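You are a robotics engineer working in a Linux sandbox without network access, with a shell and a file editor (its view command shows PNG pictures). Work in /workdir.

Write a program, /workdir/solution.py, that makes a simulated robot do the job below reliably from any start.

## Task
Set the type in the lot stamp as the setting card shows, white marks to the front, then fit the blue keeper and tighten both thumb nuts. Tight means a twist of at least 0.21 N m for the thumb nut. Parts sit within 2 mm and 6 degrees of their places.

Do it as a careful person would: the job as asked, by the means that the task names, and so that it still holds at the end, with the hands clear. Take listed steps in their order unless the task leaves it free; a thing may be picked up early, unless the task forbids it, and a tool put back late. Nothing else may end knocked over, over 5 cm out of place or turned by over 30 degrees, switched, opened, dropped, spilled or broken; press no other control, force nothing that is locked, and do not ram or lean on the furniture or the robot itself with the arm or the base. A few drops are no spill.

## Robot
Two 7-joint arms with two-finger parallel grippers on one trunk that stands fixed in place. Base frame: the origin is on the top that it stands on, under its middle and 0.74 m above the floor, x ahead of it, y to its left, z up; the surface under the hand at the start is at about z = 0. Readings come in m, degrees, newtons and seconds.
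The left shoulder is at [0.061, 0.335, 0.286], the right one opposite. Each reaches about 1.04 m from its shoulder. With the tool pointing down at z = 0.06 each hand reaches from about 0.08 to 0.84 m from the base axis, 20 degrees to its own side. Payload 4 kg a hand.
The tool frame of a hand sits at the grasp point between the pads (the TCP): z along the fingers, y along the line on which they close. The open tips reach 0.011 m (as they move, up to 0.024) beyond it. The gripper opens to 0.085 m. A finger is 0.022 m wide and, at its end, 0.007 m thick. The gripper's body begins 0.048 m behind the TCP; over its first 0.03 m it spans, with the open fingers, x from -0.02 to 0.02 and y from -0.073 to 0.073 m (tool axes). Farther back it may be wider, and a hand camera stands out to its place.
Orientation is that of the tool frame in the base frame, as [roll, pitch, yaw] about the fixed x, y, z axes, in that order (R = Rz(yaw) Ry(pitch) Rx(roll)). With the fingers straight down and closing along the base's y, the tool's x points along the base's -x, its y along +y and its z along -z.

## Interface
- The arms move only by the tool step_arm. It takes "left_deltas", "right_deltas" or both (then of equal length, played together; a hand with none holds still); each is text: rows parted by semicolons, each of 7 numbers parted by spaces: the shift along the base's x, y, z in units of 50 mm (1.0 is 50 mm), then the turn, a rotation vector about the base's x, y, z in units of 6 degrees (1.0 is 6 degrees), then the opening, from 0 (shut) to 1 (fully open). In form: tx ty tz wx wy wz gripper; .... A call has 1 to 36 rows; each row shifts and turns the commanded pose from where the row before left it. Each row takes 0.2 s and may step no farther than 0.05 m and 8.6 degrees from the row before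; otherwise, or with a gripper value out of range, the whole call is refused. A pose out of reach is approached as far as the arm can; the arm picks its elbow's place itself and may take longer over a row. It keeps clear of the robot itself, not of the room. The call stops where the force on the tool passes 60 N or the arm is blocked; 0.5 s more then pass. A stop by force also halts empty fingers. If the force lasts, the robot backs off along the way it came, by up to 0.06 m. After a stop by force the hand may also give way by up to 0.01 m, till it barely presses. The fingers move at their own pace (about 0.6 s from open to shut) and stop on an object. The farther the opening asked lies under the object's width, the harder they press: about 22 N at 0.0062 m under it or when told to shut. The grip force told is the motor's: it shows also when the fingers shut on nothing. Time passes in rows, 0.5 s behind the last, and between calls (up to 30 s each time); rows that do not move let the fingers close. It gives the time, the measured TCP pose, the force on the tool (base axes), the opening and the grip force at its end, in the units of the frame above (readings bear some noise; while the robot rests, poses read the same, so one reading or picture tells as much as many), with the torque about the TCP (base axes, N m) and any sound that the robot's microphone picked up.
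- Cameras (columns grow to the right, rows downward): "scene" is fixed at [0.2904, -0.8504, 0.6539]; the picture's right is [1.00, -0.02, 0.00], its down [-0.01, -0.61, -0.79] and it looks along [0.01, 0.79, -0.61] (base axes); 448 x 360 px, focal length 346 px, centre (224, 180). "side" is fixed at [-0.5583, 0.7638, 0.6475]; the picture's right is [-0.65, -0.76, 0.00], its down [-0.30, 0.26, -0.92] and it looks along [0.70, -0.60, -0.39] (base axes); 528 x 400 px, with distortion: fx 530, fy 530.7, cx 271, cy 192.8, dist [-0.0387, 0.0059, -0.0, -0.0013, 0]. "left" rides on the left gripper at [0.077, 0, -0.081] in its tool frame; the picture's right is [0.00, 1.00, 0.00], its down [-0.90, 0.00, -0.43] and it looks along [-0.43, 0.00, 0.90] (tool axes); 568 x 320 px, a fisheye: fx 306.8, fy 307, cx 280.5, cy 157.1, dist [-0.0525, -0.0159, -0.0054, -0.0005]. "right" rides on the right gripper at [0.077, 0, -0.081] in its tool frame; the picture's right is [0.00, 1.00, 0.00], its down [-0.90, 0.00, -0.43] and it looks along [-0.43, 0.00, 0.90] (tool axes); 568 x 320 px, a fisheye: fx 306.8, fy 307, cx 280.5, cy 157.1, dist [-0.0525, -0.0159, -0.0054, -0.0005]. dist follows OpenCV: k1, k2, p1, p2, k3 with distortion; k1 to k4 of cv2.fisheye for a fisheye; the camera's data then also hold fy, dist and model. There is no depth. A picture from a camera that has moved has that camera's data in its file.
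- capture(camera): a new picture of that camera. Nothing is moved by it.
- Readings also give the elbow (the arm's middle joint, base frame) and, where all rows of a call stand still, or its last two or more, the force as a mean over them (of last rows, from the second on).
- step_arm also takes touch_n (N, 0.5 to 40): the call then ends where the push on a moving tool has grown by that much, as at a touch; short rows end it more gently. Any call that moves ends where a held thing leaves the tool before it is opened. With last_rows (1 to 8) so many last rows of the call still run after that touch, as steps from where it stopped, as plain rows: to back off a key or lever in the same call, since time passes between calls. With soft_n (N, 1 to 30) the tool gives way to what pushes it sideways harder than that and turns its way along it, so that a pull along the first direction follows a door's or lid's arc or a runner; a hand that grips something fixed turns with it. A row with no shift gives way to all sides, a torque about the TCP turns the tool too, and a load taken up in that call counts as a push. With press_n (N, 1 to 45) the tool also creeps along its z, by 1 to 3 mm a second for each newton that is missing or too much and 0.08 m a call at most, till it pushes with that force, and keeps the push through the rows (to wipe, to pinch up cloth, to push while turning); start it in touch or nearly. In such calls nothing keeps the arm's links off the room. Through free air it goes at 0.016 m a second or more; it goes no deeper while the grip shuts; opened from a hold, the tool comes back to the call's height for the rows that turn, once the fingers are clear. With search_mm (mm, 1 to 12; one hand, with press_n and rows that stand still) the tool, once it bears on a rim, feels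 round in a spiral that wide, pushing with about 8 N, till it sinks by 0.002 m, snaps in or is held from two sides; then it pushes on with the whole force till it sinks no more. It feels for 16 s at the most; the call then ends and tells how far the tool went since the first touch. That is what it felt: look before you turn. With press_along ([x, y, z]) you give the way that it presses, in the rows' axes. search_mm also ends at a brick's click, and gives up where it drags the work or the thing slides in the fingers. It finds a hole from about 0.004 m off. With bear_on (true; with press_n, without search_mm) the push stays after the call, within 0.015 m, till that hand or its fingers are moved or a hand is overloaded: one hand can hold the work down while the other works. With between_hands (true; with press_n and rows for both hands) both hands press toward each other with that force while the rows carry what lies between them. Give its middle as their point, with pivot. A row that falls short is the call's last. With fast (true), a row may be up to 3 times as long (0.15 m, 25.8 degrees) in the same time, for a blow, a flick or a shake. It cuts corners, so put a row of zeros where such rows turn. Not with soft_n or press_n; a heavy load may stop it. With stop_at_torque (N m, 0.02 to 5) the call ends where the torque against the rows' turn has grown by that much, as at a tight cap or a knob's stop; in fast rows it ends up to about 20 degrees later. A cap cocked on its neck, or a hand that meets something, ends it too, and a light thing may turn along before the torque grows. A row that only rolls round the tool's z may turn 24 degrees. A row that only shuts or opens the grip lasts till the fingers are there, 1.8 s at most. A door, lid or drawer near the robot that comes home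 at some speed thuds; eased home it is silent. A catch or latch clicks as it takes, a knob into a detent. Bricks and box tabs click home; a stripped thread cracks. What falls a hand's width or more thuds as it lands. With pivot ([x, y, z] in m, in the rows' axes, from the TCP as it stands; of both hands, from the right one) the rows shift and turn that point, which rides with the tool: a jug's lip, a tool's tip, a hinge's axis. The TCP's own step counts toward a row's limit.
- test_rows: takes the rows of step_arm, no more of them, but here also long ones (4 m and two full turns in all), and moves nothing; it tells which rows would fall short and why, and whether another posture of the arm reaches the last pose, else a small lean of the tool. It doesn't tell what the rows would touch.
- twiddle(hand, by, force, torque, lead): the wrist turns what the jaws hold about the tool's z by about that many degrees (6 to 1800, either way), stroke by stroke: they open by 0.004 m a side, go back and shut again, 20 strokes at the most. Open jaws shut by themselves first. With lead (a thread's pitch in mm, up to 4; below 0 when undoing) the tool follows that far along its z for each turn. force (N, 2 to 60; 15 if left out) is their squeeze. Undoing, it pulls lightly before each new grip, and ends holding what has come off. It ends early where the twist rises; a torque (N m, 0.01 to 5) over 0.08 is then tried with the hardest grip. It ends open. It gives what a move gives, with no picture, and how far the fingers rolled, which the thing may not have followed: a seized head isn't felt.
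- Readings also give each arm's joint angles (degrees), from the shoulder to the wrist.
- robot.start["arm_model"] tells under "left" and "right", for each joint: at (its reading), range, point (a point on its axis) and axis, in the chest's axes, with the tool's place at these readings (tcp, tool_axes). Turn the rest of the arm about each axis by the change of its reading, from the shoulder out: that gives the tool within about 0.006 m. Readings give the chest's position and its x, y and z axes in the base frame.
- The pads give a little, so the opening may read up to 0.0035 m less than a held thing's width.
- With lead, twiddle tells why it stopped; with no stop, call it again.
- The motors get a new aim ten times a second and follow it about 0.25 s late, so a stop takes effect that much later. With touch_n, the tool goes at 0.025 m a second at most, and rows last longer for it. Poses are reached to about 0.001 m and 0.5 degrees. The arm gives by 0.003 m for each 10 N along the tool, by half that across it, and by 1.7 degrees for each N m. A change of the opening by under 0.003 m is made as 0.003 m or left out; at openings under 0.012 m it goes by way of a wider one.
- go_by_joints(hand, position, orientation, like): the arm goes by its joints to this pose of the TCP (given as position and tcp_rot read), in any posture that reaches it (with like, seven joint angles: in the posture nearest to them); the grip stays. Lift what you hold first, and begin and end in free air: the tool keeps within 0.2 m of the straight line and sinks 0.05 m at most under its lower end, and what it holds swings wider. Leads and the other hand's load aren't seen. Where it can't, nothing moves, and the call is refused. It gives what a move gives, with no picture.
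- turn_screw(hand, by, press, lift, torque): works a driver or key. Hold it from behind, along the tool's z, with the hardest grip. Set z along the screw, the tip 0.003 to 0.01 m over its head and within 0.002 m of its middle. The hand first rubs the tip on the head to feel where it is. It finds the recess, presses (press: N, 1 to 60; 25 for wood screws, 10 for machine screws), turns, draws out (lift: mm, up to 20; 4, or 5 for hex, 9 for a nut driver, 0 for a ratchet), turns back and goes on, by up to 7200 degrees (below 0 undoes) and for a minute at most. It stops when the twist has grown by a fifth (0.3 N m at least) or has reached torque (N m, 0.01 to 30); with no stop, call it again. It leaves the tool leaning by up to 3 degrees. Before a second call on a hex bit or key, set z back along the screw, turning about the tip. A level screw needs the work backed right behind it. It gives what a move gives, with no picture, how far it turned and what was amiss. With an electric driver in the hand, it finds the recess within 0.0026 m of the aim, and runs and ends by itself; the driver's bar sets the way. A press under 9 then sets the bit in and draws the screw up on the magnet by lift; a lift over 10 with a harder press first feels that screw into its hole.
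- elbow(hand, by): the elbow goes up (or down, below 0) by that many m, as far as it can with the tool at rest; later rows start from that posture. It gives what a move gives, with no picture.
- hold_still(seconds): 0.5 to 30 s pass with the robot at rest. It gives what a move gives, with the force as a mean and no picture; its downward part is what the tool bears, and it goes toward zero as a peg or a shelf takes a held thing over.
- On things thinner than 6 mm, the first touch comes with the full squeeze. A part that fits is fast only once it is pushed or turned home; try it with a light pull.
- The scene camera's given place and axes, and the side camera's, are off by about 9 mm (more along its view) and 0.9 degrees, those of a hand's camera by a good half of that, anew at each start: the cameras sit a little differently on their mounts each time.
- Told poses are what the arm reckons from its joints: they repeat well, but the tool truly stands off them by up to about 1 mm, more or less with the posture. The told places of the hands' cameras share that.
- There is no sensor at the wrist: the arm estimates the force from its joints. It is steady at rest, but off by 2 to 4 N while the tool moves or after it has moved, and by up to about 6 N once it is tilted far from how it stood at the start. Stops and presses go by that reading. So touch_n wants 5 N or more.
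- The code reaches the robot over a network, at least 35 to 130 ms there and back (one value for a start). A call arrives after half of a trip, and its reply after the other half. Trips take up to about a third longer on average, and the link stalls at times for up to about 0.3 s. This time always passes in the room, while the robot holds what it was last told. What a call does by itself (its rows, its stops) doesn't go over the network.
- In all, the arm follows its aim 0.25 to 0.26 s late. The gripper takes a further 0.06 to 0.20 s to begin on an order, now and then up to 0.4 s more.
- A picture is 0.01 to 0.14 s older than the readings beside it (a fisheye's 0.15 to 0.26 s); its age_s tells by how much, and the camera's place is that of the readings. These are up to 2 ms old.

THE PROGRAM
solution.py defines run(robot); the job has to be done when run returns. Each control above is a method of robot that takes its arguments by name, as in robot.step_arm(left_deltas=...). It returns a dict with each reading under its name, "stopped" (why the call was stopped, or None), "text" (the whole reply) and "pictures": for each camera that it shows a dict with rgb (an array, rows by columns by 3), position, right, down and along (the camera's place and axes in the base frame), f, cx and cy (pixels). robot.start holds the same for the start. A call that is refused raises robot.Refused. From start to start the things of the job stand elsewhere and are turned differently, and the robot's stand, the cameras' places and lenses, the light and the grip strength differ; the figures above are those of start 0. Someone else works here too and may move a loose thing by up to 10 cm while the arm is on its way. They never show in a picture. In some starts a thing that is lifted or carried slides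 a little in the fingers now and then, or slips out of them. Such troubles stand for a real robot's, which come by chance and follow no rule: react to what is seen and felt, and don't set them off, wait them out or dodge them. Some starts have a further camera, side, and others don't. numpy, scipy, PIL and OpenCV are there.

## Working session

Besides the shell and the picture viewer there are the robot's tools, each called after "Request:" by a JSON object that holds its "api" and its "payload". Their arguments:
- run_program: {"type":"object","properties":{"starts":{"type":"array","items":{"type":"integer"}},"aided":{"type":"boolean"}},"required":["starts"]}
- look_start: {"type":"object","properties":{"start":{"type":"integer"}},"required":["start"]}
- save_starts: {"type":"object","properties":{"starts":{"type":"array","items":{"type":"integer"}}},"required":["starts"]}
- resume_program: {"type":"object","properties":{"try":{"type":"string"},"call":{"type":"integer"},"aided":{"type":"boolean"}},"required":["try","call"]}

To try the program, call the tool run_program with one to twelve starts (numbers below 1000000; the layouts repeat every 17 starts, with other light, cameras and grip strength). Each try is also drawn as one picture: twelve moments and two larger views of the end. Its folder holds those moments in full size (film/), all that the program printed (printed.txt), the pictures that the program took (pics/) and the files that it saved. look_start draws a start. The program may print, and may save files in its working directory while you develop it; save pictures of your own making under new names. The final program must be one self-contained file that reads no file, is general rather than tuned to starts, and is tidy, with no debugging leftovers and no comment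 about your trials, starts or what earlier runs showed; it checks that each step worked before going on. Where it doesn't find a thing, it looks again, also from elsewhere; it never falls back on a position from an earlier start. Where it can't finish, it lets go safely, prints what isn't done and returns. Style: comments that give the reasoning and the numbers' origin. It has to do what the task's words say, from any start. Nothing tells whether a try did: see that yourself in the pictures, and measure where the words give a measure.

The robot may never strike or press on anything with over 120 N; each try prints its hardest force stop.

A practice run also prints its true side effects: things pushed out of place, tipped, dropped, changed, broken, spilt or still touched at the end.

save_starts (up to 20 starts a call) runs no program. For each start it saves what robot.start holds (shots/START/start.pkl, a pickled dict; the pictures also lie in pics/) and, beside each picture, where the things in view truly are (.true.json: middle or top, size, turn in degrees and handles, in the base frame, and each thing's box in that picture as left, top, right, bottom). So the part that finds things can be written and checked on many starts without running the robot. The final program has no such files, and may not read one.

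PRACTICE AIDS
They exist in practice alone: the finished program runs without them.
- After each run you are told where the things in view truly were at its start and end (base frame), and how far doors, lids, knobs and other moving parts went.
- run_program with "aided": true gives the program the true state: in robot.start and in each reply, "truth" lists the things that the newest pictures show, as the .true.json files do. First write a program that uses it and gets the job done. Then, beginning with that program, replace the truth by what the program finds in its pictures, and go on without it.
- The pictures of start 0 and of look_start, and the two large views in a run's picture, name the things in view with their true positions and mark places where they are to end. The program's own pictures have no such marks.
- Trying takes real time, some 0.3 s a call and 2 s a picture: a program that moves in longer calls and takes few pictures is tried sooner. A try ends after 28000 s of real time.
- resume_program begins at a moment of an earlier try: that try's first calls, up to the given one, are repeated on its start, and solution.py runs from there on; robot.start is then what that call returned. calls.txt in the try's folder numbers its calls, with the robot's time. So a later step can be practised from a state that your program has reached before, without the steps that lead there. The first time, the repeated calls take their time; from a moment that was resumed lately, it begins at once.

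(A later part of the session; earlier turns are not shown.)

View /workdir/pics/scenes_a.png

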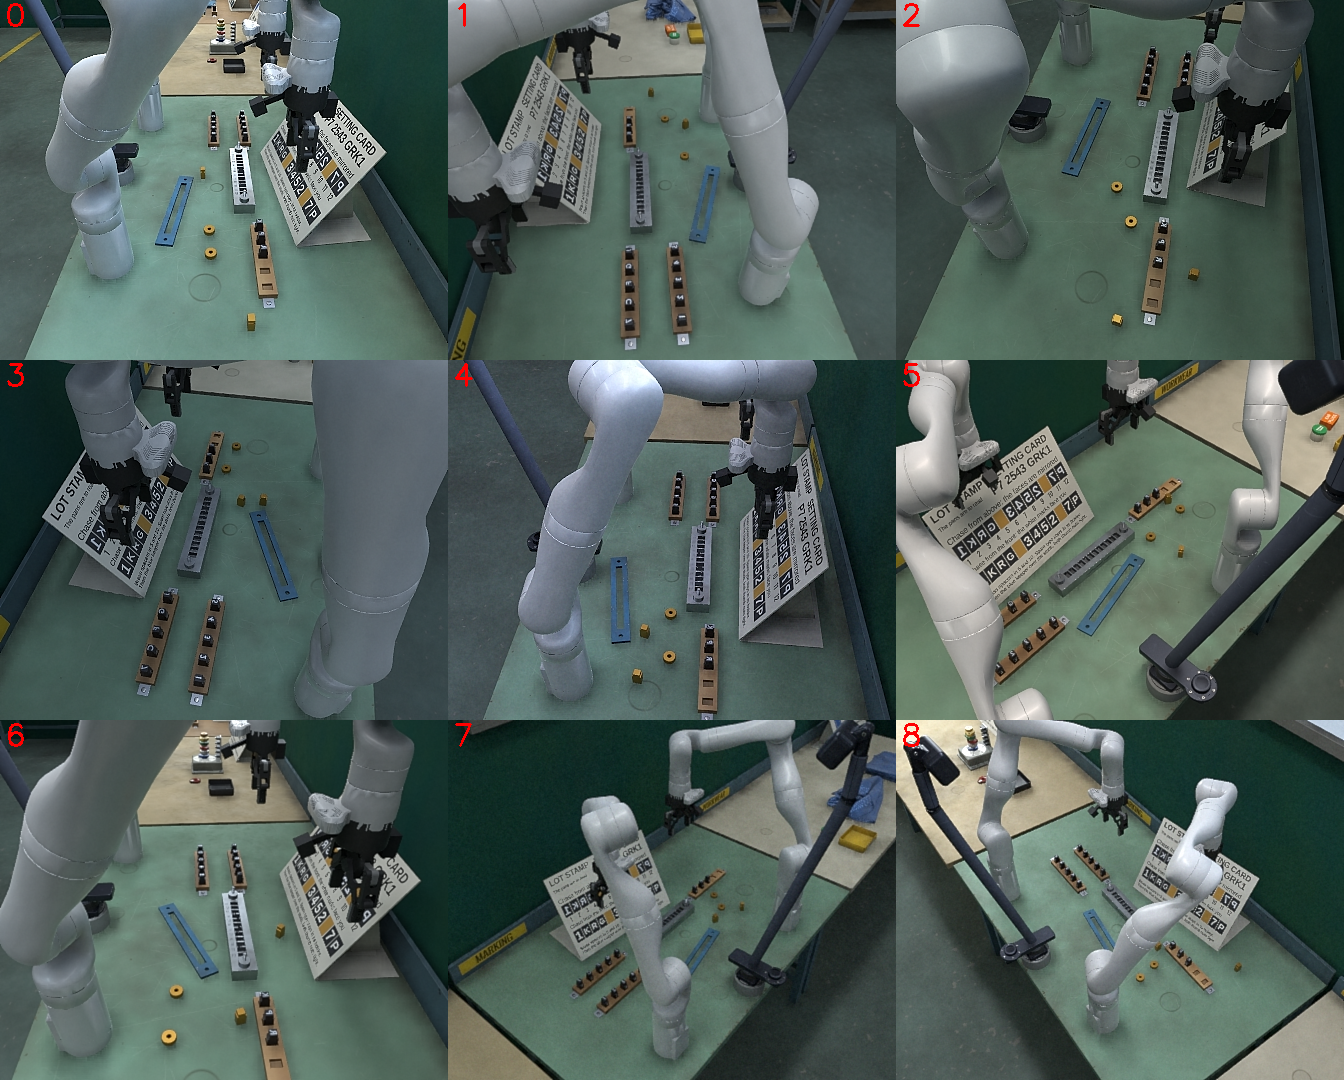

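View /workdir/pics/scenes_b.png

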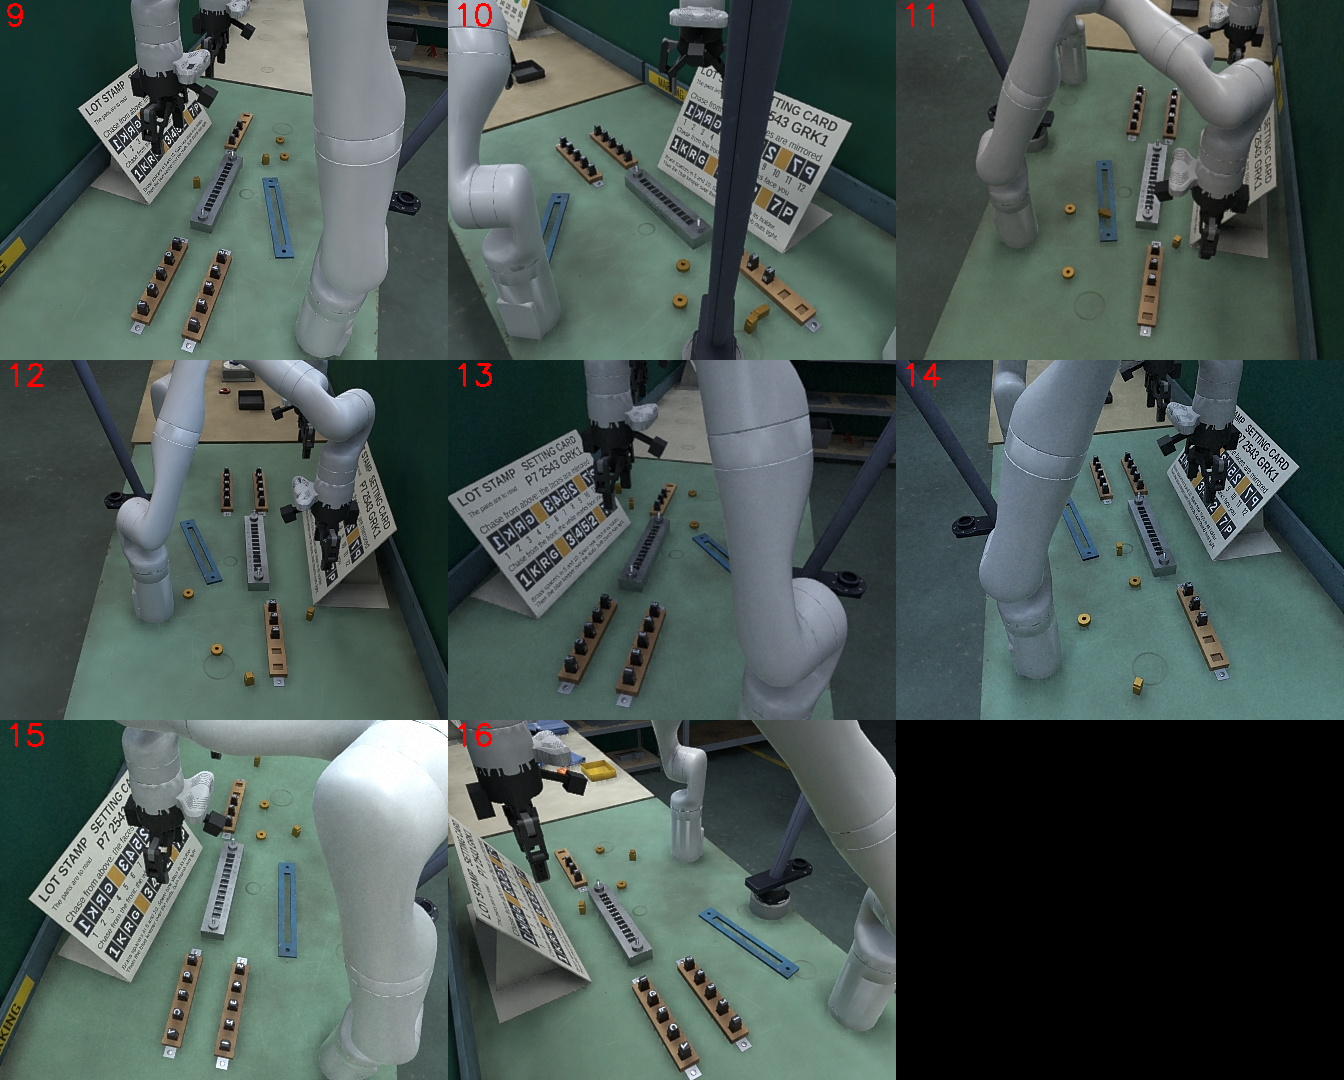

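```bash
cd /workdir; cat > dump2.py <<'E'
import json,glob,pickle,sys
for s in range(17):
    T={}
    for f in glob.glob(f'shots/{s}/pics/*.true.json'):
        for t in json.load(open(f))['things']:
            T[(t['name'],tuple(t['centre']))]=t
    print('==',s)
    for k in sorted(T):
        t=T[k]
        if 'type' in t['name'] and not any(x in t['name'] for x in ('five','letter k')): continue
        print('  ',t['name'],t['centre'],t['yaw'],t['tilt'],t['foot_top_z'])
    print('   ',sorted(set(k[0] for k in T if 'type' in k[0]) - {'figure five type','figure four type','figure one type','figure seven type','figure three type','figure two type','letter g type','letter k type','letter p type','letter r type'}))
E
python3 dump2.py
```

```text
== 0
   brass spacer [0.261, -0.003, 0.017] 4.0 0 [0.0, 0.034]
   brass spacer [0.363, -0.493, 0.017] 179.0 0 [0.0, 0.034]
   figure five type [0.295, 0.186, 0.027] -90.0 0 [0.008, 0.047]
   keeper plate [0.19, -0.144, 0.004] 82.0 0 [0.0, 0.008]
   letter k type [0.405, -0.246, 0.027] -90.0 0 [0.008, 0.047]
   thumb nut [0.281, -0.24, 0.008] -113.0 0 [0.0, 0.016]
   thumb nut [0.285, -0.316, 0.008] -78.0 0 [0.0, 0.016]
    ['letter j type']
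== 1
   brass spacer [0.163, -0.267, 0.017] -56.0 0 [0.0, 0.034]
   brass spacer [0.273, -0.47, 0.017] 72.0 0 [0.0, 0.034]
   figure five type [0.245, 0.236, 0.027] -90.0 0 [0.008, 0.047]
   keeper plate [0.142, 0.067, 0.004] 72.0 0 [0.0, 0.008]
   letter k type [0.355, -0.196, 0.027] -90.0 0 [0.008, 0.047]
   setting card [0.555, -0.096, 0.133] -91.0 0 [0.0, 0.265]
   thumb nut [0.183, -0.113, 0.008] -79.0 0 [0.0, 0.016]
   thumb nut [0.231, -0.308, 0.008] 155.0 0 [0.0, 0.016]
    []
== 2
   brass spacer [0.341, -0.463, 0.017] 83.0 0 [0.0, 0.034]
   brass spacer [0.484, -0.338, 0.017] 83.0 0 [0.0, 0.034]
   figure five type [0.295, 0.186, 0.027] -90.0 0 [0.008, 0.047]
   keeper plate [0.166, 0.009, 0.004] 84.0 0 [0.0, 0.008]
   letter k type [0.405, -0.246, 0.027] -90.0 0 [0.008, 0.047]
   setting card [0.563, 0.087, 0.133] -95.0 0 [0.0, 0.265]
   thumb nut [0.278, -0.147, 0.008] -53.0 0 [0.0, 0.016]
   thumb nut [0.329, -0.236, 0.008] -44.0 0 [0.0, 0.016]
    []
== 3
   brass spacer [0.226, -0.161, 0.017] 90.0 0 [0.0, 0.034]
   brass spacer [0.286, -0.148, 0.017] -107.0 0 [0.0, 0.034]
   figure five type [0.295, 0.186, 0.027] -90.0 0 [0.008, 0.047]
   keeper plate [0.184, 0.002, 0.004] -67.0 0 [0.0, 0.008]
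   letter k type [0.405, -0.246, 0.027] -90.0 0 [0.008, 0.047]
   setting card [0.556, -0.028, 0.133] -91.0 0 [0.0, 0.265]
   thumb nut [0.337, -0.379, 0.008] -39.0 0 [0.0, 0.016]
   thumb nut [0.351, -0.272, 0.008] -85.0 0 [0.0, 0.016]
    []
== 4
   brass spacer [0.202, -0.316, 0.017] 81.0 0 [0.0, 0.034]
   brass spacer [0.204, -0.197, 0.017] 75.0 0 [0.0, 0.034]
   figure five type [0.245, 0.236, 0.027] -90.0 0 [0.008, 0.047]
   keeper plate [0.127, -0.087, 0.004] 100.0 0 [0.0, 0.008]
   letter k type [0.355, -0.196, 0.027] -90.0 0 [0.008, 0.047]
   setting card [0.526, 0.008, 0.133] -92.0 0 [0.0, 0.265]
   thumb nut [0.26, -0.137, 0.008] -98.0 0 [0.0, 0.016]
   thumb nut [0.267, -0.26, 0.008] 0.0 0 [0.0, 0.016]
    []
== 5
   brass spacer [0.214, -0.314, 0.017] -148.0 0 [0.0, 0.034]
   brass spacer [0.371, -0.448, 0.017] -30.0 0 [0.0, 0.034]
   figure five type [0.295, 0.086, 0.027] -90.0 0 [0.008, 0.047]
   keeper plate [0.263, -0.09, 0.004] -77.0 0 [0.0, 0.008]
   letter k type [0.405, -0.346, 0.027] -90.0 0 [0.008, 0.047]
   setting card [0.564, -0.029, 0.133] -84.0 0 [0.0, 0.265]
   thumb nut [0.313, -0.3, 0.008] -66.0 0 [0.0, 0.016]
   thumb nut [0.32, -0.444, 0.008] -31.0 0 [0.0, 0.016]
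    []
== 6
   brass spacer [0.354, -0.323, 0.017] 102.0 0 [0.0, 0.034]
   brass spacer [0.482, -0.084, 0.017] -50.0 0 [0.0, 0.034]
   figure five type [0.295, 0.136, 0.027] -90.0 0 [0.008, 0.047]
   keeper plate [0.246, -0.075, 0.004] -67.0 0 [0.0, 0.008]
   letter k type [0.405, -0.296, 0.027] -90.0 0 [0.008, 0.047]
   thumb nut [0.215, -0.355, 0.008] -67.0 0 [0.0, 0.016]
   thumb nut [0.227, -0.249, 0.008] -115.0 0 [0.0, 0.016]
    ['letter j type']
== 7
   brass spacer [0.218, -0.293, 0.017] -141.0 0 [0.0, 0.034]
   brass spacer [0.257, -0.175, 0.017] -28.0 0 [0.0, 0.034]
   figure five type [0.295, 0.186, 0.027] -90.0 0 [0.008, 0.047]
   keeper plate [0.205, 0.002, 0.004] 101.0 0 [0.0, 0.008]
   letter k type [0.405, -0.246, 0.027] -90.0 0 [0.008, 0.047]
   thumb nut [0.279, -0.247, 0.008] 124.0 0 [0.0, 0.016]
   thumb nut [0.341, -0.286, 0.008] -63.0 0 [0.0, 0.016]
    ['letter j type']
== 8
   brass spacer [0.368, -0.213, 0.017] 92.0 0 [0.0, 0.034]
   brass spacer [0.534, -0.437, 0.017] -90.0 0 [0.0, 0.034]
   figure five type [0.295, 0.186, 0.027] -90.0 0 [0.008, 0.047]
   keeper plate [0.24, -0.065, 0.004] -98.0 0 [0.0, 0.008]
   letter k type [0.405, -0.246, 0.027] -90.0 0 [0.008, 0.047]
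   thumb nut [0.242, -0.276, 0.008] -39.0 0 [0.0, 0.016]
   thumb nut [0.311, -0.262, 0.008] -87.0 0 [0.0, 0.016]
    ['letter j type']
== 9
   brass spacer [0.284, -0.151, 0.017] 125.0 0 [0.0, 0.034]
   brass spacer [0.443, 0.013, 0.017] 113.0 0 [0.0, 0.034]
   figure five type [0.295, 0.236, 0.027] -90.0 0 [0.008, 0.047]
   keeper plate [0.207, 0.044, 0.004] -70.0 0 [0.0, 0.008]
   letter k type [0.405, -0.196, 0.027] -90.0 0 [0.008, 0.047]
   setting card [0.619, -0.093, 0.133] -94.0 0 [0.0, 0.265]
   thumb nut [0.234, -0.19, 0.008] -114.0 0 [0.0, 0.016]
   thumb nut [0.264, -0.269, 0.008] -61.0 0 [0.0, 0.016]
    []
== 10
   brass spacer [0.09, -0.063, 0.017] -131.0 0 [0.0, 0.034]
   brass spacer [0.12, -0.08, 0.01] 40.0 90 [0.0, 0.02]
   figure five type [0.482, 0.347, 0.027] -135.0 0 [0.008, 0.047]
   keeper plate [0.268, 0.386, 0.004] 9.0 0 [0.0, 0.008]
   letter k type [0.254, -0.036, 0.027] -135.0 0 [0.008, 0.047]
   setting card [0.49, -0.034, 0.133] -131.0 0 [0.0, 0.265]
   thumb nut [0.123, 0.069, 0.008] 55.0 0 [0.0, 0.016]
   thumb nut [0.211, 0.074, 0.008] -155.0 0 [0.0, 0.016]
    []
== 11
   brass spacer [0.263, -0.245, 0.014] -168.0 61 [0.0, 0.029]
   brass spacer [0.455, -0.308, 0.017] -28.0 0 [0.0, 0.034]
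   figure five type [0.295, 0.086, 0.027] -90.0 0 [0.008, 0.047]
   keeper plate [0.257, -0.187, 0.004] -78.0 0 [0.0, 0.008]
   letter k type [0.405, -0.346, 0.027] -90.0 0 [0.008, 0.047]
   setting card [0.589, -0.101, 0.133] -92.0 0 [0.0, 0.265]
   thumb nut [0.171, -0.244, 0.008] -98.0 0 [0.0, 0.016]
   thumb nut [0.207, -0.431, 0.008] -86.0 0 [0.0, 0.016]
    []
== 12
   brass spacer [0.289, -0.546, 0.017] 105.0 0 [0.0, 0.034]
   brass spacer [0.448, -0.362, 0.017] -30.0 0 [0.0, 0.034]
   figure five type [0.245, 0.086, 0.027] -90.0 0 [0.008, 0.047]
   keeper plate [0.165, -0.11, 0.004] -71.0 0 [0.0, 0.008]
   letter k type [0.355, -0.346, 0.027] -90.0 0 [0.008, 0.047]
   setting card [0.569, -0.12, 0.133] -93.0 0 [0.0, 0.265]
   thumb nut [0.141, -0.287, 0.008] -118.0 0 [0.0, 0.016]
   thumb nut [0.217, -0.463, 0.008] -82.0 0 [0.0, 0.016]
    []
== 13
   brass spacer [0.494, -0.364, 0.017] -160.0 0 [0.0, 0.034]
   brass spacer [0.568, -0.452, 0.017] 98.0 0 [0.0, 0.034]
   figure five type [0.295, 0.086, 0.027] -90.0 0 [0.008, 0.047]
   keeper plate [0.164, -0.148, 0.004] -46.0 0 [0.0, 0.008]
   letter k type [0.405, -0.346, 0.027] -90.0 0 [0.008, 0.047]
   thumb nut [0.28, -0.294, 0.008] -86.0 0 [0.0, 0.016]
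   thumb nut [0.322, -0.485, 0.008] 126.0 0 [0.0, 0.016]
    ['letter j type']
== 14
   brass spacer [0.237, -0.438, 0.017] -35.0 0 [0.0, 0.034]
   brass spacer [0.282, -0.07, 0.017] -8.0 0 [0.0, 0.034]
   figure five type [0.295, 0.186, 0.027] -90.0 0 [0.008, 0.047]
   keeper plate [0.186, 0.062, 0.004] -81.0 0 [0.0, 0.008]
   letter k type [0.405, -0.246, 0.027] -90.0 0 [0.008, 0.047]
   thumb nut [0.16, -0.265, 0.008] -158.0 0 [0.0, 0.016]
   thumb nut [0.295, -0.182, 0.008] 19.0 0 [0.0, 0.016]
    ['letter j type']
== 15
   brass spacer [0.214, -0.26, 0.017] -127.0 0 [0.0, 0.034]
   brass spacer [0.368, -0.533, 0.017] 165.0 0 [0.0, 0.034]
   figure five type [0.295, 0.186, 0.027] -90.0 0 [0.008, 0.047]
   keeper plate [0.209, -0.014, 0.004] 97.0 0 [0.0, 0.008]
   letter k type [0.405, -0.246, 0.027] -90.0 0 [0.008, 0.047]
   setting card [0.59, 0.033, 0.133] -100.0 0 [0.0, 0.265]
   thumb nut [0.309, -0.23, 0.008] -116.0 0 [0.0, 0.016]
   thumb nut [0.318, -0.35, 0.008] 173.0 0 [0.0, 0.016]
    []
== 16
   brass spacer [0.218, -0.386, 0.017] 57.0 0 [0.0, 0.034]
   brass spacer [0.435, -0.223, 0.017] 155.0 0 [0.0, 0.034]
   figure five type [0.295, 0.086, 0.027] -90.0 0 [0.008, 0.047]
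   keeper plate [0.128, 0.069, 0.004] 102.0 0 [0.0, 0.008]
   letter k type [0.405, -0.346, 0.027] -90.0 0 [0.008, 0.047]
   setting card [0.597, -0.196, 0.133] -88.0 0 [0.0, 0.265]
   thumb nut [0.293, -0.474, 0.008] -123.0 0 [0.0, 0.016]
   thumb nut [0.305, -0.27, 0.008] -57.0 0 [0.0, 0.016]
    []
```

```bash
cd /workdir; cat > lib0.py <<'E'
import numpy as np, pickle
from scipy.spatial.transform import Rotation as Rot
def down(yaw,pitch=0):
    # tool pointing down, turned about base z by yaw (0: closes along y); pitch about tool y
    return Rot.from_euler('z',yaw,degrees=True).as_matrix()@np.diag([-1.,1,-1])@Rot.from_euler('y',pitch,degrees=True).as_matrix()
class H:
    def __init__(s,robot):
        s.r=robot; s.last=robot.start; s.g={'left':1.,'right':1.}; s.n=0
    def pose(s,h):
        return np.array(s.last[h+'_position']),Rot.from_euler('xyz',s.last[h+'_tcp_rot'],degrees=True).as_matrix()
    def move(s,h,p,R=None,g=None,step=0.04,**k):
        p0,R0=s.pose(h)
        if R is None:R=R0
        if g is not None:s.g[h]=g
        d=np.array(p)-p0; w=Rot.from_matrix(R@R0.T).as_rotvec(degrees=True)
        n=int(max(1,np.ceil(np.linalg.norm(d)/step),np.ceil(np.linalg.norm(w)/8)))
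        row=' '.join('%.5f'%v for v in [*(d/n/.05),*(w/n/6),s.g[h]])
        while n>0:
            m=min(n,36);n-=m
            s.last=s.r.step_arm(**{h+'_deltas':';'.join([row]*m)},**k)
        print(h,'to',np.round(p,4),'got',s.last[h+'_position'],s.last[h+'_tcp_rot'],s.last[h+'_force'],s.last['stopped'],list(s.last.get('pictures',{})),s.last['time'])
        return s.last
    def cap(s,h,name):
        r=s.r.capture(camera=h)
        pic=r['pictures'][h]
        pickle.dump((pic,{k:v for k,v in s.last.items() if k!='pictures'}),open(name+'.pkl','wb'))
        return r
E
cat lib0.py > solution.py; cat >> solution.py <<'E'
def run(robot):
    h=H(robot)
    print([m for m in dir(robot) if not m.startswith('_')])
    print([t['name'] for t in robot.start['truth']] if isinstance(robot.start['truth'],list) else robot.start['truth'])
    r=h.move('right',[0.35,-0.40,0.3],down(0)); print(r['text'])
    h.move('left',[0.36,0.0,0.20],down(0,-20)); r=h.cap('left','card');print(r.keys());print(r['text'])
    h.move('left',[0.38,-0.04,0.12],down(0)); h.cap('left','chase1')
    h.move('left',[0.40,-0.04,0.07],down(0)); h.cap('left','chase2')
    h.move('left',[0.36,-0.04,0.06],down(0,-25)); h.cap('left','chase3')
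    h.move('left',[0.40,0.27,0.09],down(0)); h.cap('left','hold1')
    h.move('left',[0.29,0.27,0.09],down(0)); h.cap('left','hold2')
    h.move('left',[0.38,0.05,0.09],down(-90)); h.cap('left','chase4')
    h.move('left',[0.38,0.3,0.3],down(0))
    h.move('right',[0.40,-0.29,0.09],down(0)); h.cap('right','hold3')
    h.move('right',[0.28,-0.28,0.05],down(0)); h.cap('right','nuts')
    h.move('right',[0.20,-0.14,0.12],down(0)); h.cap('right','keeper')
E
```

```text
(no output)
```

Request:
{"api": "run_program", "payload": {"starts": [0], "aided": true}}

```text
start 0: the program ran to its end; ended at 21 s after 22 calls; force stops 0; side effects: none; picture: runs/003_start0/film.png
truly, at the start (base frame, m): letter p type middle [0.405, -0.288, 0.027], turned -90.0 degrees; figure seven type middle [0.405, 0.354, 0.027], turned -90.0 degrees; brass spacer middle [0.363, -0.493, 0.017], turned 179.0 degrees; figure two type middle [0.295, 0.312, 0.027], turned -90.0 degrees; figure five type middle [0.295, 0.186, 0.027], turned -90.0 degrees; figure four type middle [0.295, 0.228, 0.027], turned -90.0 degrees; figure three type middle [0.295, 0.27, 0.027], turned -90.0 degrees; brass spacer middle [0.261, -0.003, 0.017], turned 4.0 degrees; letter g type middle [0.405, 0.228, 0.027], turned -90.0 degrees; letter r type middle [0.405, -0.33, 0.027], turned -90.0 degrees; letter k type middle [0.405, -0.246, 0.027], turned -90.0 degrees; figure one type middle [0.295, 0.354, 0.027], turned -90.0 degrees; keeper plate middle [0.19, -0.144, 0.004], turned 82.0 degrees; thumb nut middle [0.281, -0.24, 0.008], turned -113.0 degrees; thumb nut middle [0.285, -0.316, 0.008], turned -78.0 degrees; letter j type middle [0.405, 0.186, 0.027], turned -90.0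 degrees
truly, at the end (base frame, m): letter p type middle [0.405, -0.288, 0.027], turned -90.0 degrees; figure seven type middle [0.405, 0.354, 0.027], turned -90.0 degrees; brass spacer middle [0.363, -0.493, 0.017], turned 179.0 degrees; figure two type middle [0.295, 0.312, 0.027], turned -90.0 degrees; figure five type middle [0.295, 0.186, 0.027], turned -90.0 degrees; figure four type middle [0.295, 0.228, 0.027], turned -90.0 degrees; figure three type middle [0.295, 0.27, 0.027], turned -90.0 degrees; brass spacer middle [0.261, -0.003, 0.017], turned 4.0 degrees; letter g type middle [0.405, 0.228, 0.027], turned -90.0 degrees; letter r type middle [0.405, -0.33, 0.027], turned -90.0 degrees; letter k type middle [0.405, -0.246, 0.027], turned -90.0 degrees; figure one type middle [0.295, 0.354, 0.027], turned -90.0 degrees; keeper plate middle [0.19, -0.144, 0.004], turned 82.0 degrees; thumb nut middle [0.281, -0.24, 0.008], turned -113.0 degrees; thumb nut middle [0.285, -0.316, 0.008], turned -78.0 degrees; type chase middle [0.375, -0.028, 0.033], turned -90.0 degrees
['Refused', 'start']
['letter p type', 'figure seven type', 'brass spacer', 'figure two type', 'figure five type', 'figure four type', 'figure three type', 'brass spacer', 'letter g type', 'letter r type', 'letter k type', 'figure one type', 'keeper plate', 'thumb nut', 'thumb nut', 'letter j type']
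right to [ 0.35 -0.4   0.3 ] got [0.3493, -0.4004, 0.2996] [179.9, 0.2, -180.0] [0.0, 2.6, 1.5] None [] 1.5
time: 1.5
left_position: [0.4484, 0.0988, 0.2585]
left_tcp_rot: [-180.0, 0.0, 179.9]
left_force: [0.2, -0.2, 0.1]
left_moment: [0.02, 0.02, 0.01]
left_grip_width: 0.0852
left_gripper_force: 0.1
left_joint angles: [10.5, 25.0, -30.0, 87.4, 12.9, 71.1, 137.7]
left_elbow: [0.2331, 0.3039, 0.6689]
right_position: [0.3493, -0.4004, 0.2996]
right_tcp_rot: [179.9, 0.2, -180.0]
right_force: [0.0, 2.6, 1.5]
right_moment: [-0.46, -0.01, 0.09]
right_grip_width: 0.0852
right_gripper_force: 0.1
right_joint angles: [-78.7, 39.6, -108.8, 106.9, 37.2, 88.2, 143.7]
right_elbow: [0.0978, -0.5908, 0.6139]
right joints allow a turn about the tool's z of: [360.0, -60.0]
chest position: [-0.0002, -0.0, 0.2859]
chest axes: [[1.0, -0.0001, 0.0], [0.0001, 1.0, 0.0], [0.0, 0.0, 1.0]]
left to [0.36 0.   0.2 ] got [0.3595, -0.0001, 0.1994] [179.9, 19.8, 179.9] [1.7, -1.8, 0.0] None [] 2.9
dict_keys(['stopped', 'text', 'taken', 'truth', 'pictures'])
taken
left to [ 0.38 -0.04  0.12] got [0.3807, -0.04, 0.1201] [-179.8, 0.2, -179.9] [-0.7, 0.7, 1.3] None [] 4.1
left to [ 0.4  -0.04  0.07] got [0.4002, -0.0397, 0.0706] [-179.9, 0.1, -179.8] [-0.7, -0.3, 2.2] None [] 5.1
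left to [ 0.36 -0.04  0.06] got [0.3602, -0.0404, 0.0602] [179.7, 24.7, 179.8] [0.9, -0.6, -0.9] None [] 6.5
left to [0.4  0.27 0.09] got [0.3992, 0.2707, 0.089] [-180.0, 0.1, -180.0] [4.1, -0.4, 0.8] None [] 8.7
left to [0.29 0.27 0.09] got [0.2903, 0.2697, 0.0903] [179.7, 0.3, 180.0] [2.9, 0.9, -0.2] None [] 9.9
left to [0.38 0.05 0.09] got [0.3811, 0.0499, 0.0902] [-179.8, -0.2, 90.0] [-1.0, 2.1, 1.2] None [] 13.0
left to [0.38 0.3  0.3 ] got [0.3791, 0.2993, 0.3006] [-179.8, 0.1, -180.0] [0.3, -1.9, -0.8] None [] 16.0
right to [ 0.4  -0.29  0.09] got [0.4009, -0.2906, 0.0906] [-179.9, -0.1, 180.0] [-0.8, 1.1, 1.1] None [] 18.2
right to [ 0.28 -0.28  0.05] got [0.279, -0.2808, 0.0493] [-179.9, -0.1, 180.0] [0.2, 2.1, 1.8] None [] 19.7
right to [ 0.2  -0.14  0.12] got [0.2002, -0.1393, 0.1199] [179.8, 0.3, 179.9] [1.9, 0.6, 0.3] None [] 21.3
```

```bash
cd /workdir; ls runs/003_start0 runs/003_start0/*/; cat runs/003_start0/calls.txt | cut -c1-200 | head -8; cat > show.py <<'E'
import cv2,sys,pickle,numpy as np
def load(f):
    if f.endswith('.pkl'): return pickle.load(open(f,'rb'))[0]['rgb'][...,::-1]
    return cv2.imread(f)
out=sys.argv[1]; sc=float(sys.argv[2]); cols=int(sys.argv[3])
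ims=[cv2.resize(np.ascontiguousarray(load(f)[::-1,::-1]),None,fx=sc,fy=sc,interpolation=cv2.INTER_CUBIC) for f in sys.argv[4:]]
while len(ims)%cols: ims.append(ims[0]*0)
cv2.imwrite(out,np.vstack([np.hstack(ims[i:i+cols]) for i in range(0,len(ims),cols)]))
E
d=runs/003_start0; ls $d/*.pkl >/dev/null 2>&1 || d=$(dirname $(find runs/003_start0 -name card.pkl)); python3 show.py pics/a.png 2.4 1 $d/card.pkl $d/chase1.pkl;python3 show.py pics/b.png 2.4 1 $d/chase2.pkl $d/chase3.pkl
```

```text
runs/003_start0:
calls.txt
card.pkl
chase1.pkl
chase2.pkl
chase3.pkl
chase4.pkl
film
film.png
hold1.pkl
hold2.pkl
hold3.pkl
keeper.pkl
nuts.pkl
pics
printed.txt
solution.py

runs/003_start0/film/:
00_0s.png
01_0s.png
02_5s.png
03_5s.png
04_5s.png
05_13s.png
06_13s.png
07_18s.png
08_18s.png
09_18s.png
10_21s.png
11_21s.png

runs/003_start0/pics/:
000_left.json
000_left.png
000_right.json
000_right.png
000_scene.json
000_scene.png
000_side.json
000_side.png
003_left.json
003_left.png
005_left.json
005_left.png
008_left.json
008_left.png
010_left.json
010_left.png
012_left.json
012_left.png
014_left.json
014_left.png
017_left.json
017_left.png
021_right.json
021_right.png
023_right.json
023_right.png
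025_right.json
025_right.png
1 1.5 s step_arm
2 2.9 s step_arm
3 2.9 s capture
4 4.1 s step_arm
5 4.1 s capture
6 5.1 s step_arm
7 5.1 s capture
8 6.5 s step_arm
```

View /workdir/pics/a.png

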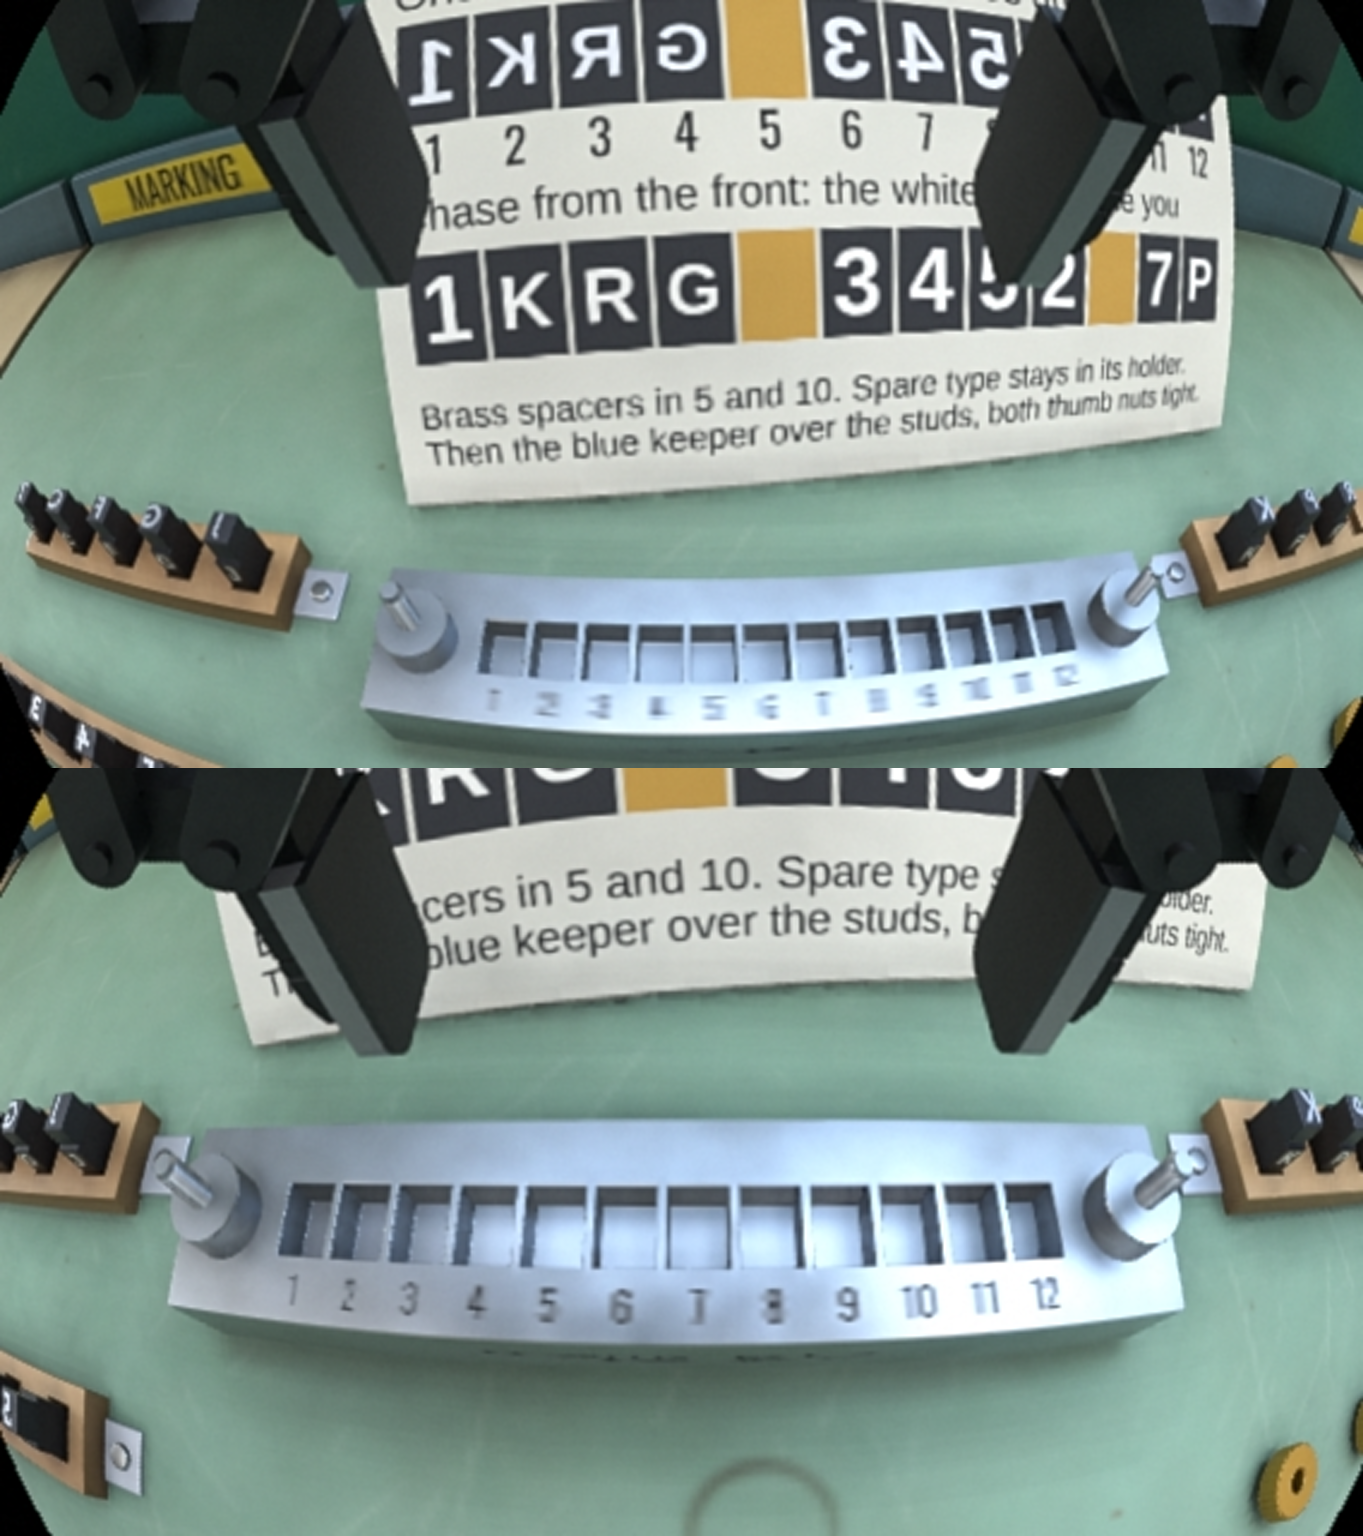

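View /workdir/pics/b.png

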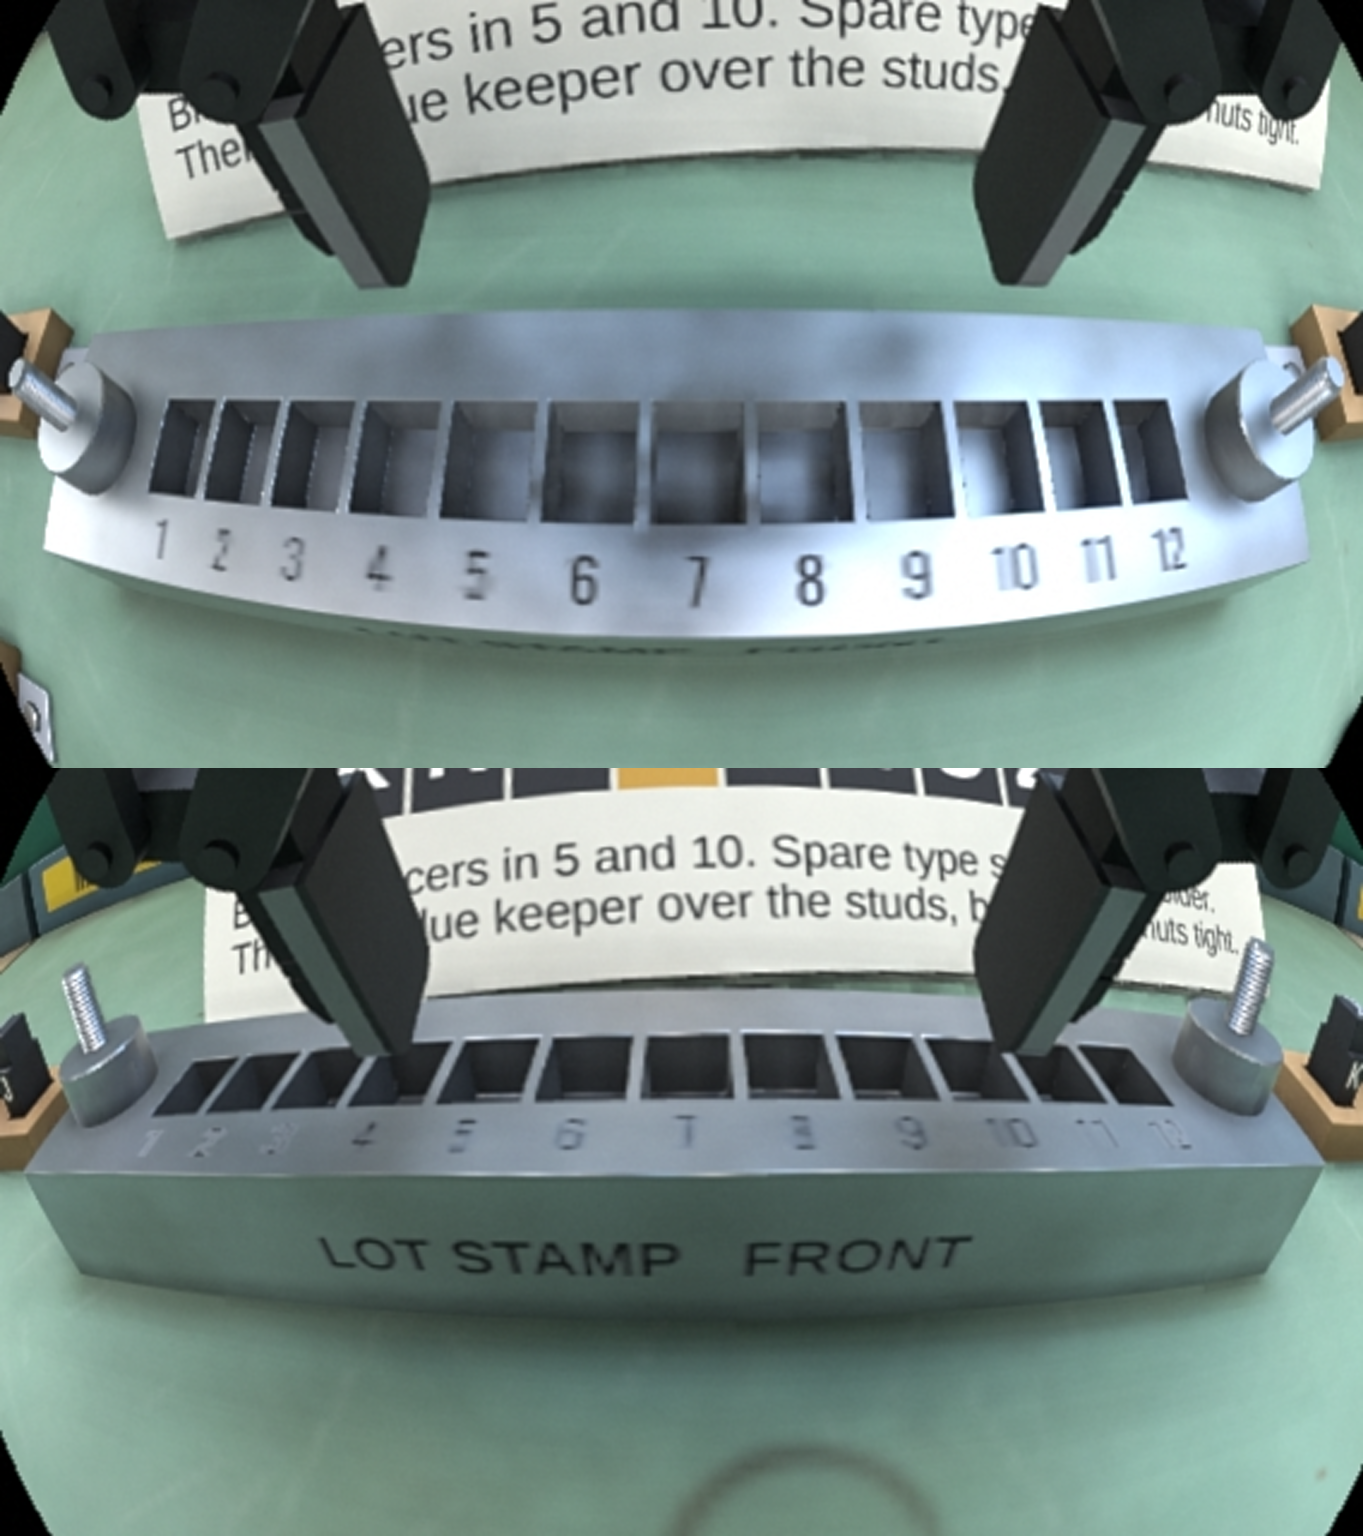

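```bash
cd /workdir; d=runs/003_start0; python3 show.py pics/a.png 2.0 1 $d/hold1.pkl $d/hold2.pkl $d/hold3.pkl;python3 show.py pics/b.png 1.6 1 $d/nuts.pkl $d/keeper.pkl $d/chase4.pkl; python3 -c "
import pickle
p,l=pickle.load(open('$d/chase2.pkl','rb'))
for t in l['truth']: print(t)
"
```

```text
{'name': 'letter p type', 'centre': [0.405, -0.288, 0.027], 'size': [0.014, 0.02, 0.039], 'yaw': -90.0, 'tilt': 0, 'foot_top_z': [0.008, 0.047]}
{'name': 'figure seven type', 'centre': [0.405, 0.354, 0.027], 'size': [0.014, 0.02, 0.039], 'yaw': -90.0, 'tilt': 0, 'foot_top_z': [0.008, 0.047]}
{'name': 'brass spacer', 'centre': [0.363, -0.493, 0.017], 'size': [0.014, 0.02, 0.034], 'yaw': 179.0, 'tilt': 0, 'foot_top_z': [0.0, 0.034]}
{'name': 'figure two type', 'centre': [0.295, 0.312, 0.027], 'size': [0.014, 0.02, 0.039], 'yaw': -90.0, 'tilt': 0, 'foot_top_z': [0.008, 0.047]}
{'name': 'figure five type', 'centre': [0.295, 0.186, 0.027], 'size': [0.014, 0.02, 0.039], 'yaw': -90.0, 'tilt': 0, 'foot_top_z': [0.008, 0.047]}
{'name': 'figure four type', 'centre': [0.295, 0.228, 0.027], 'size': [0.014, 0.02, 0.039], 'yaw': -90.0, 'tilt': 0, 'foot_top_z': [0.008, 0.047]}
{'name': 'figure three type', 'centre': [0.295, 0.27, 0.027], 'size': [0.014, 0.02, 0.039], 'yaw': -90.0, 'tilt': 0, 'foot_top_z': [0.008, 0.047]}
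{'name': 'brass spacer', 'centre': [0.261, -0.003, 0.017], 'size': [0.014, 0.02, 0.034], 'yaw': 4.0, 'tilt': 0, 'foot_top_z': [0.0, 0.034]}
{'name': 'letter g type', 'centre': [0.405, 0.228, 0.027], 'size': [0.014, 0.02, 0.039], 'yaw': -90.0, 'tilt': 0, 'foot_top_z': [0.008, 0.047]}
{'name': 'letter r type', 'centre': [0.405, -0.33, 0.027], 'size': [0.014, 0.02, 0.039], 'yaw': -90.0, 'tilt': 0, 'foot_top_z': [0.008, 0.047]}
{'name': 'letter k type', 'centre': [0.405, -0.246, 0.027], 'size': [0.014, 0.02, 0.039], 'yaw': -90.0, 'tilt': 0, 'foot_top_z': [0.008, 0.047]}
{'name': 'figure one type', 'centre': [0.295, 0.354, 0.027], 'size': [0.014, 0.02, 0.039], 'yaw': -90.0, 'tilt': 0, 'foot_top_z': [0.008, 0.047]}
{'name': 'keeper plate', 'centre': [0.19, -0.144, 0.004], 'size': [0.276, 0.044, 0.008], 'yaw': 82.0, 'tilt': 0, 'foot_top_z': [0.0, 0.008]}
{'name': 'thumb nut', 'centre': [0.281, -0.24, 0.008], 'size': [0.028, 0.028, 0.016], 'yaw': -113.0, 'tilt': 0, 'foot_top_z': [0.0, 0.016]}
{'name': 'thumb nut', 'centre': [0.285, -0.316, 0.008], 'size': [0.028, 0.028, 0.016], 'yaw': -78.0, 'tilt': 0, 'foot_top_z': [0.0, 0.016]}
{'name': 'type chase', 'centre': [0.375, -0.03, 0.033], 'size': [0.28, 0.056, 0.066], 'yaw': -90.0, 'tilt': 0, 'foot_top_z': [0.0, 0.066]}
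```

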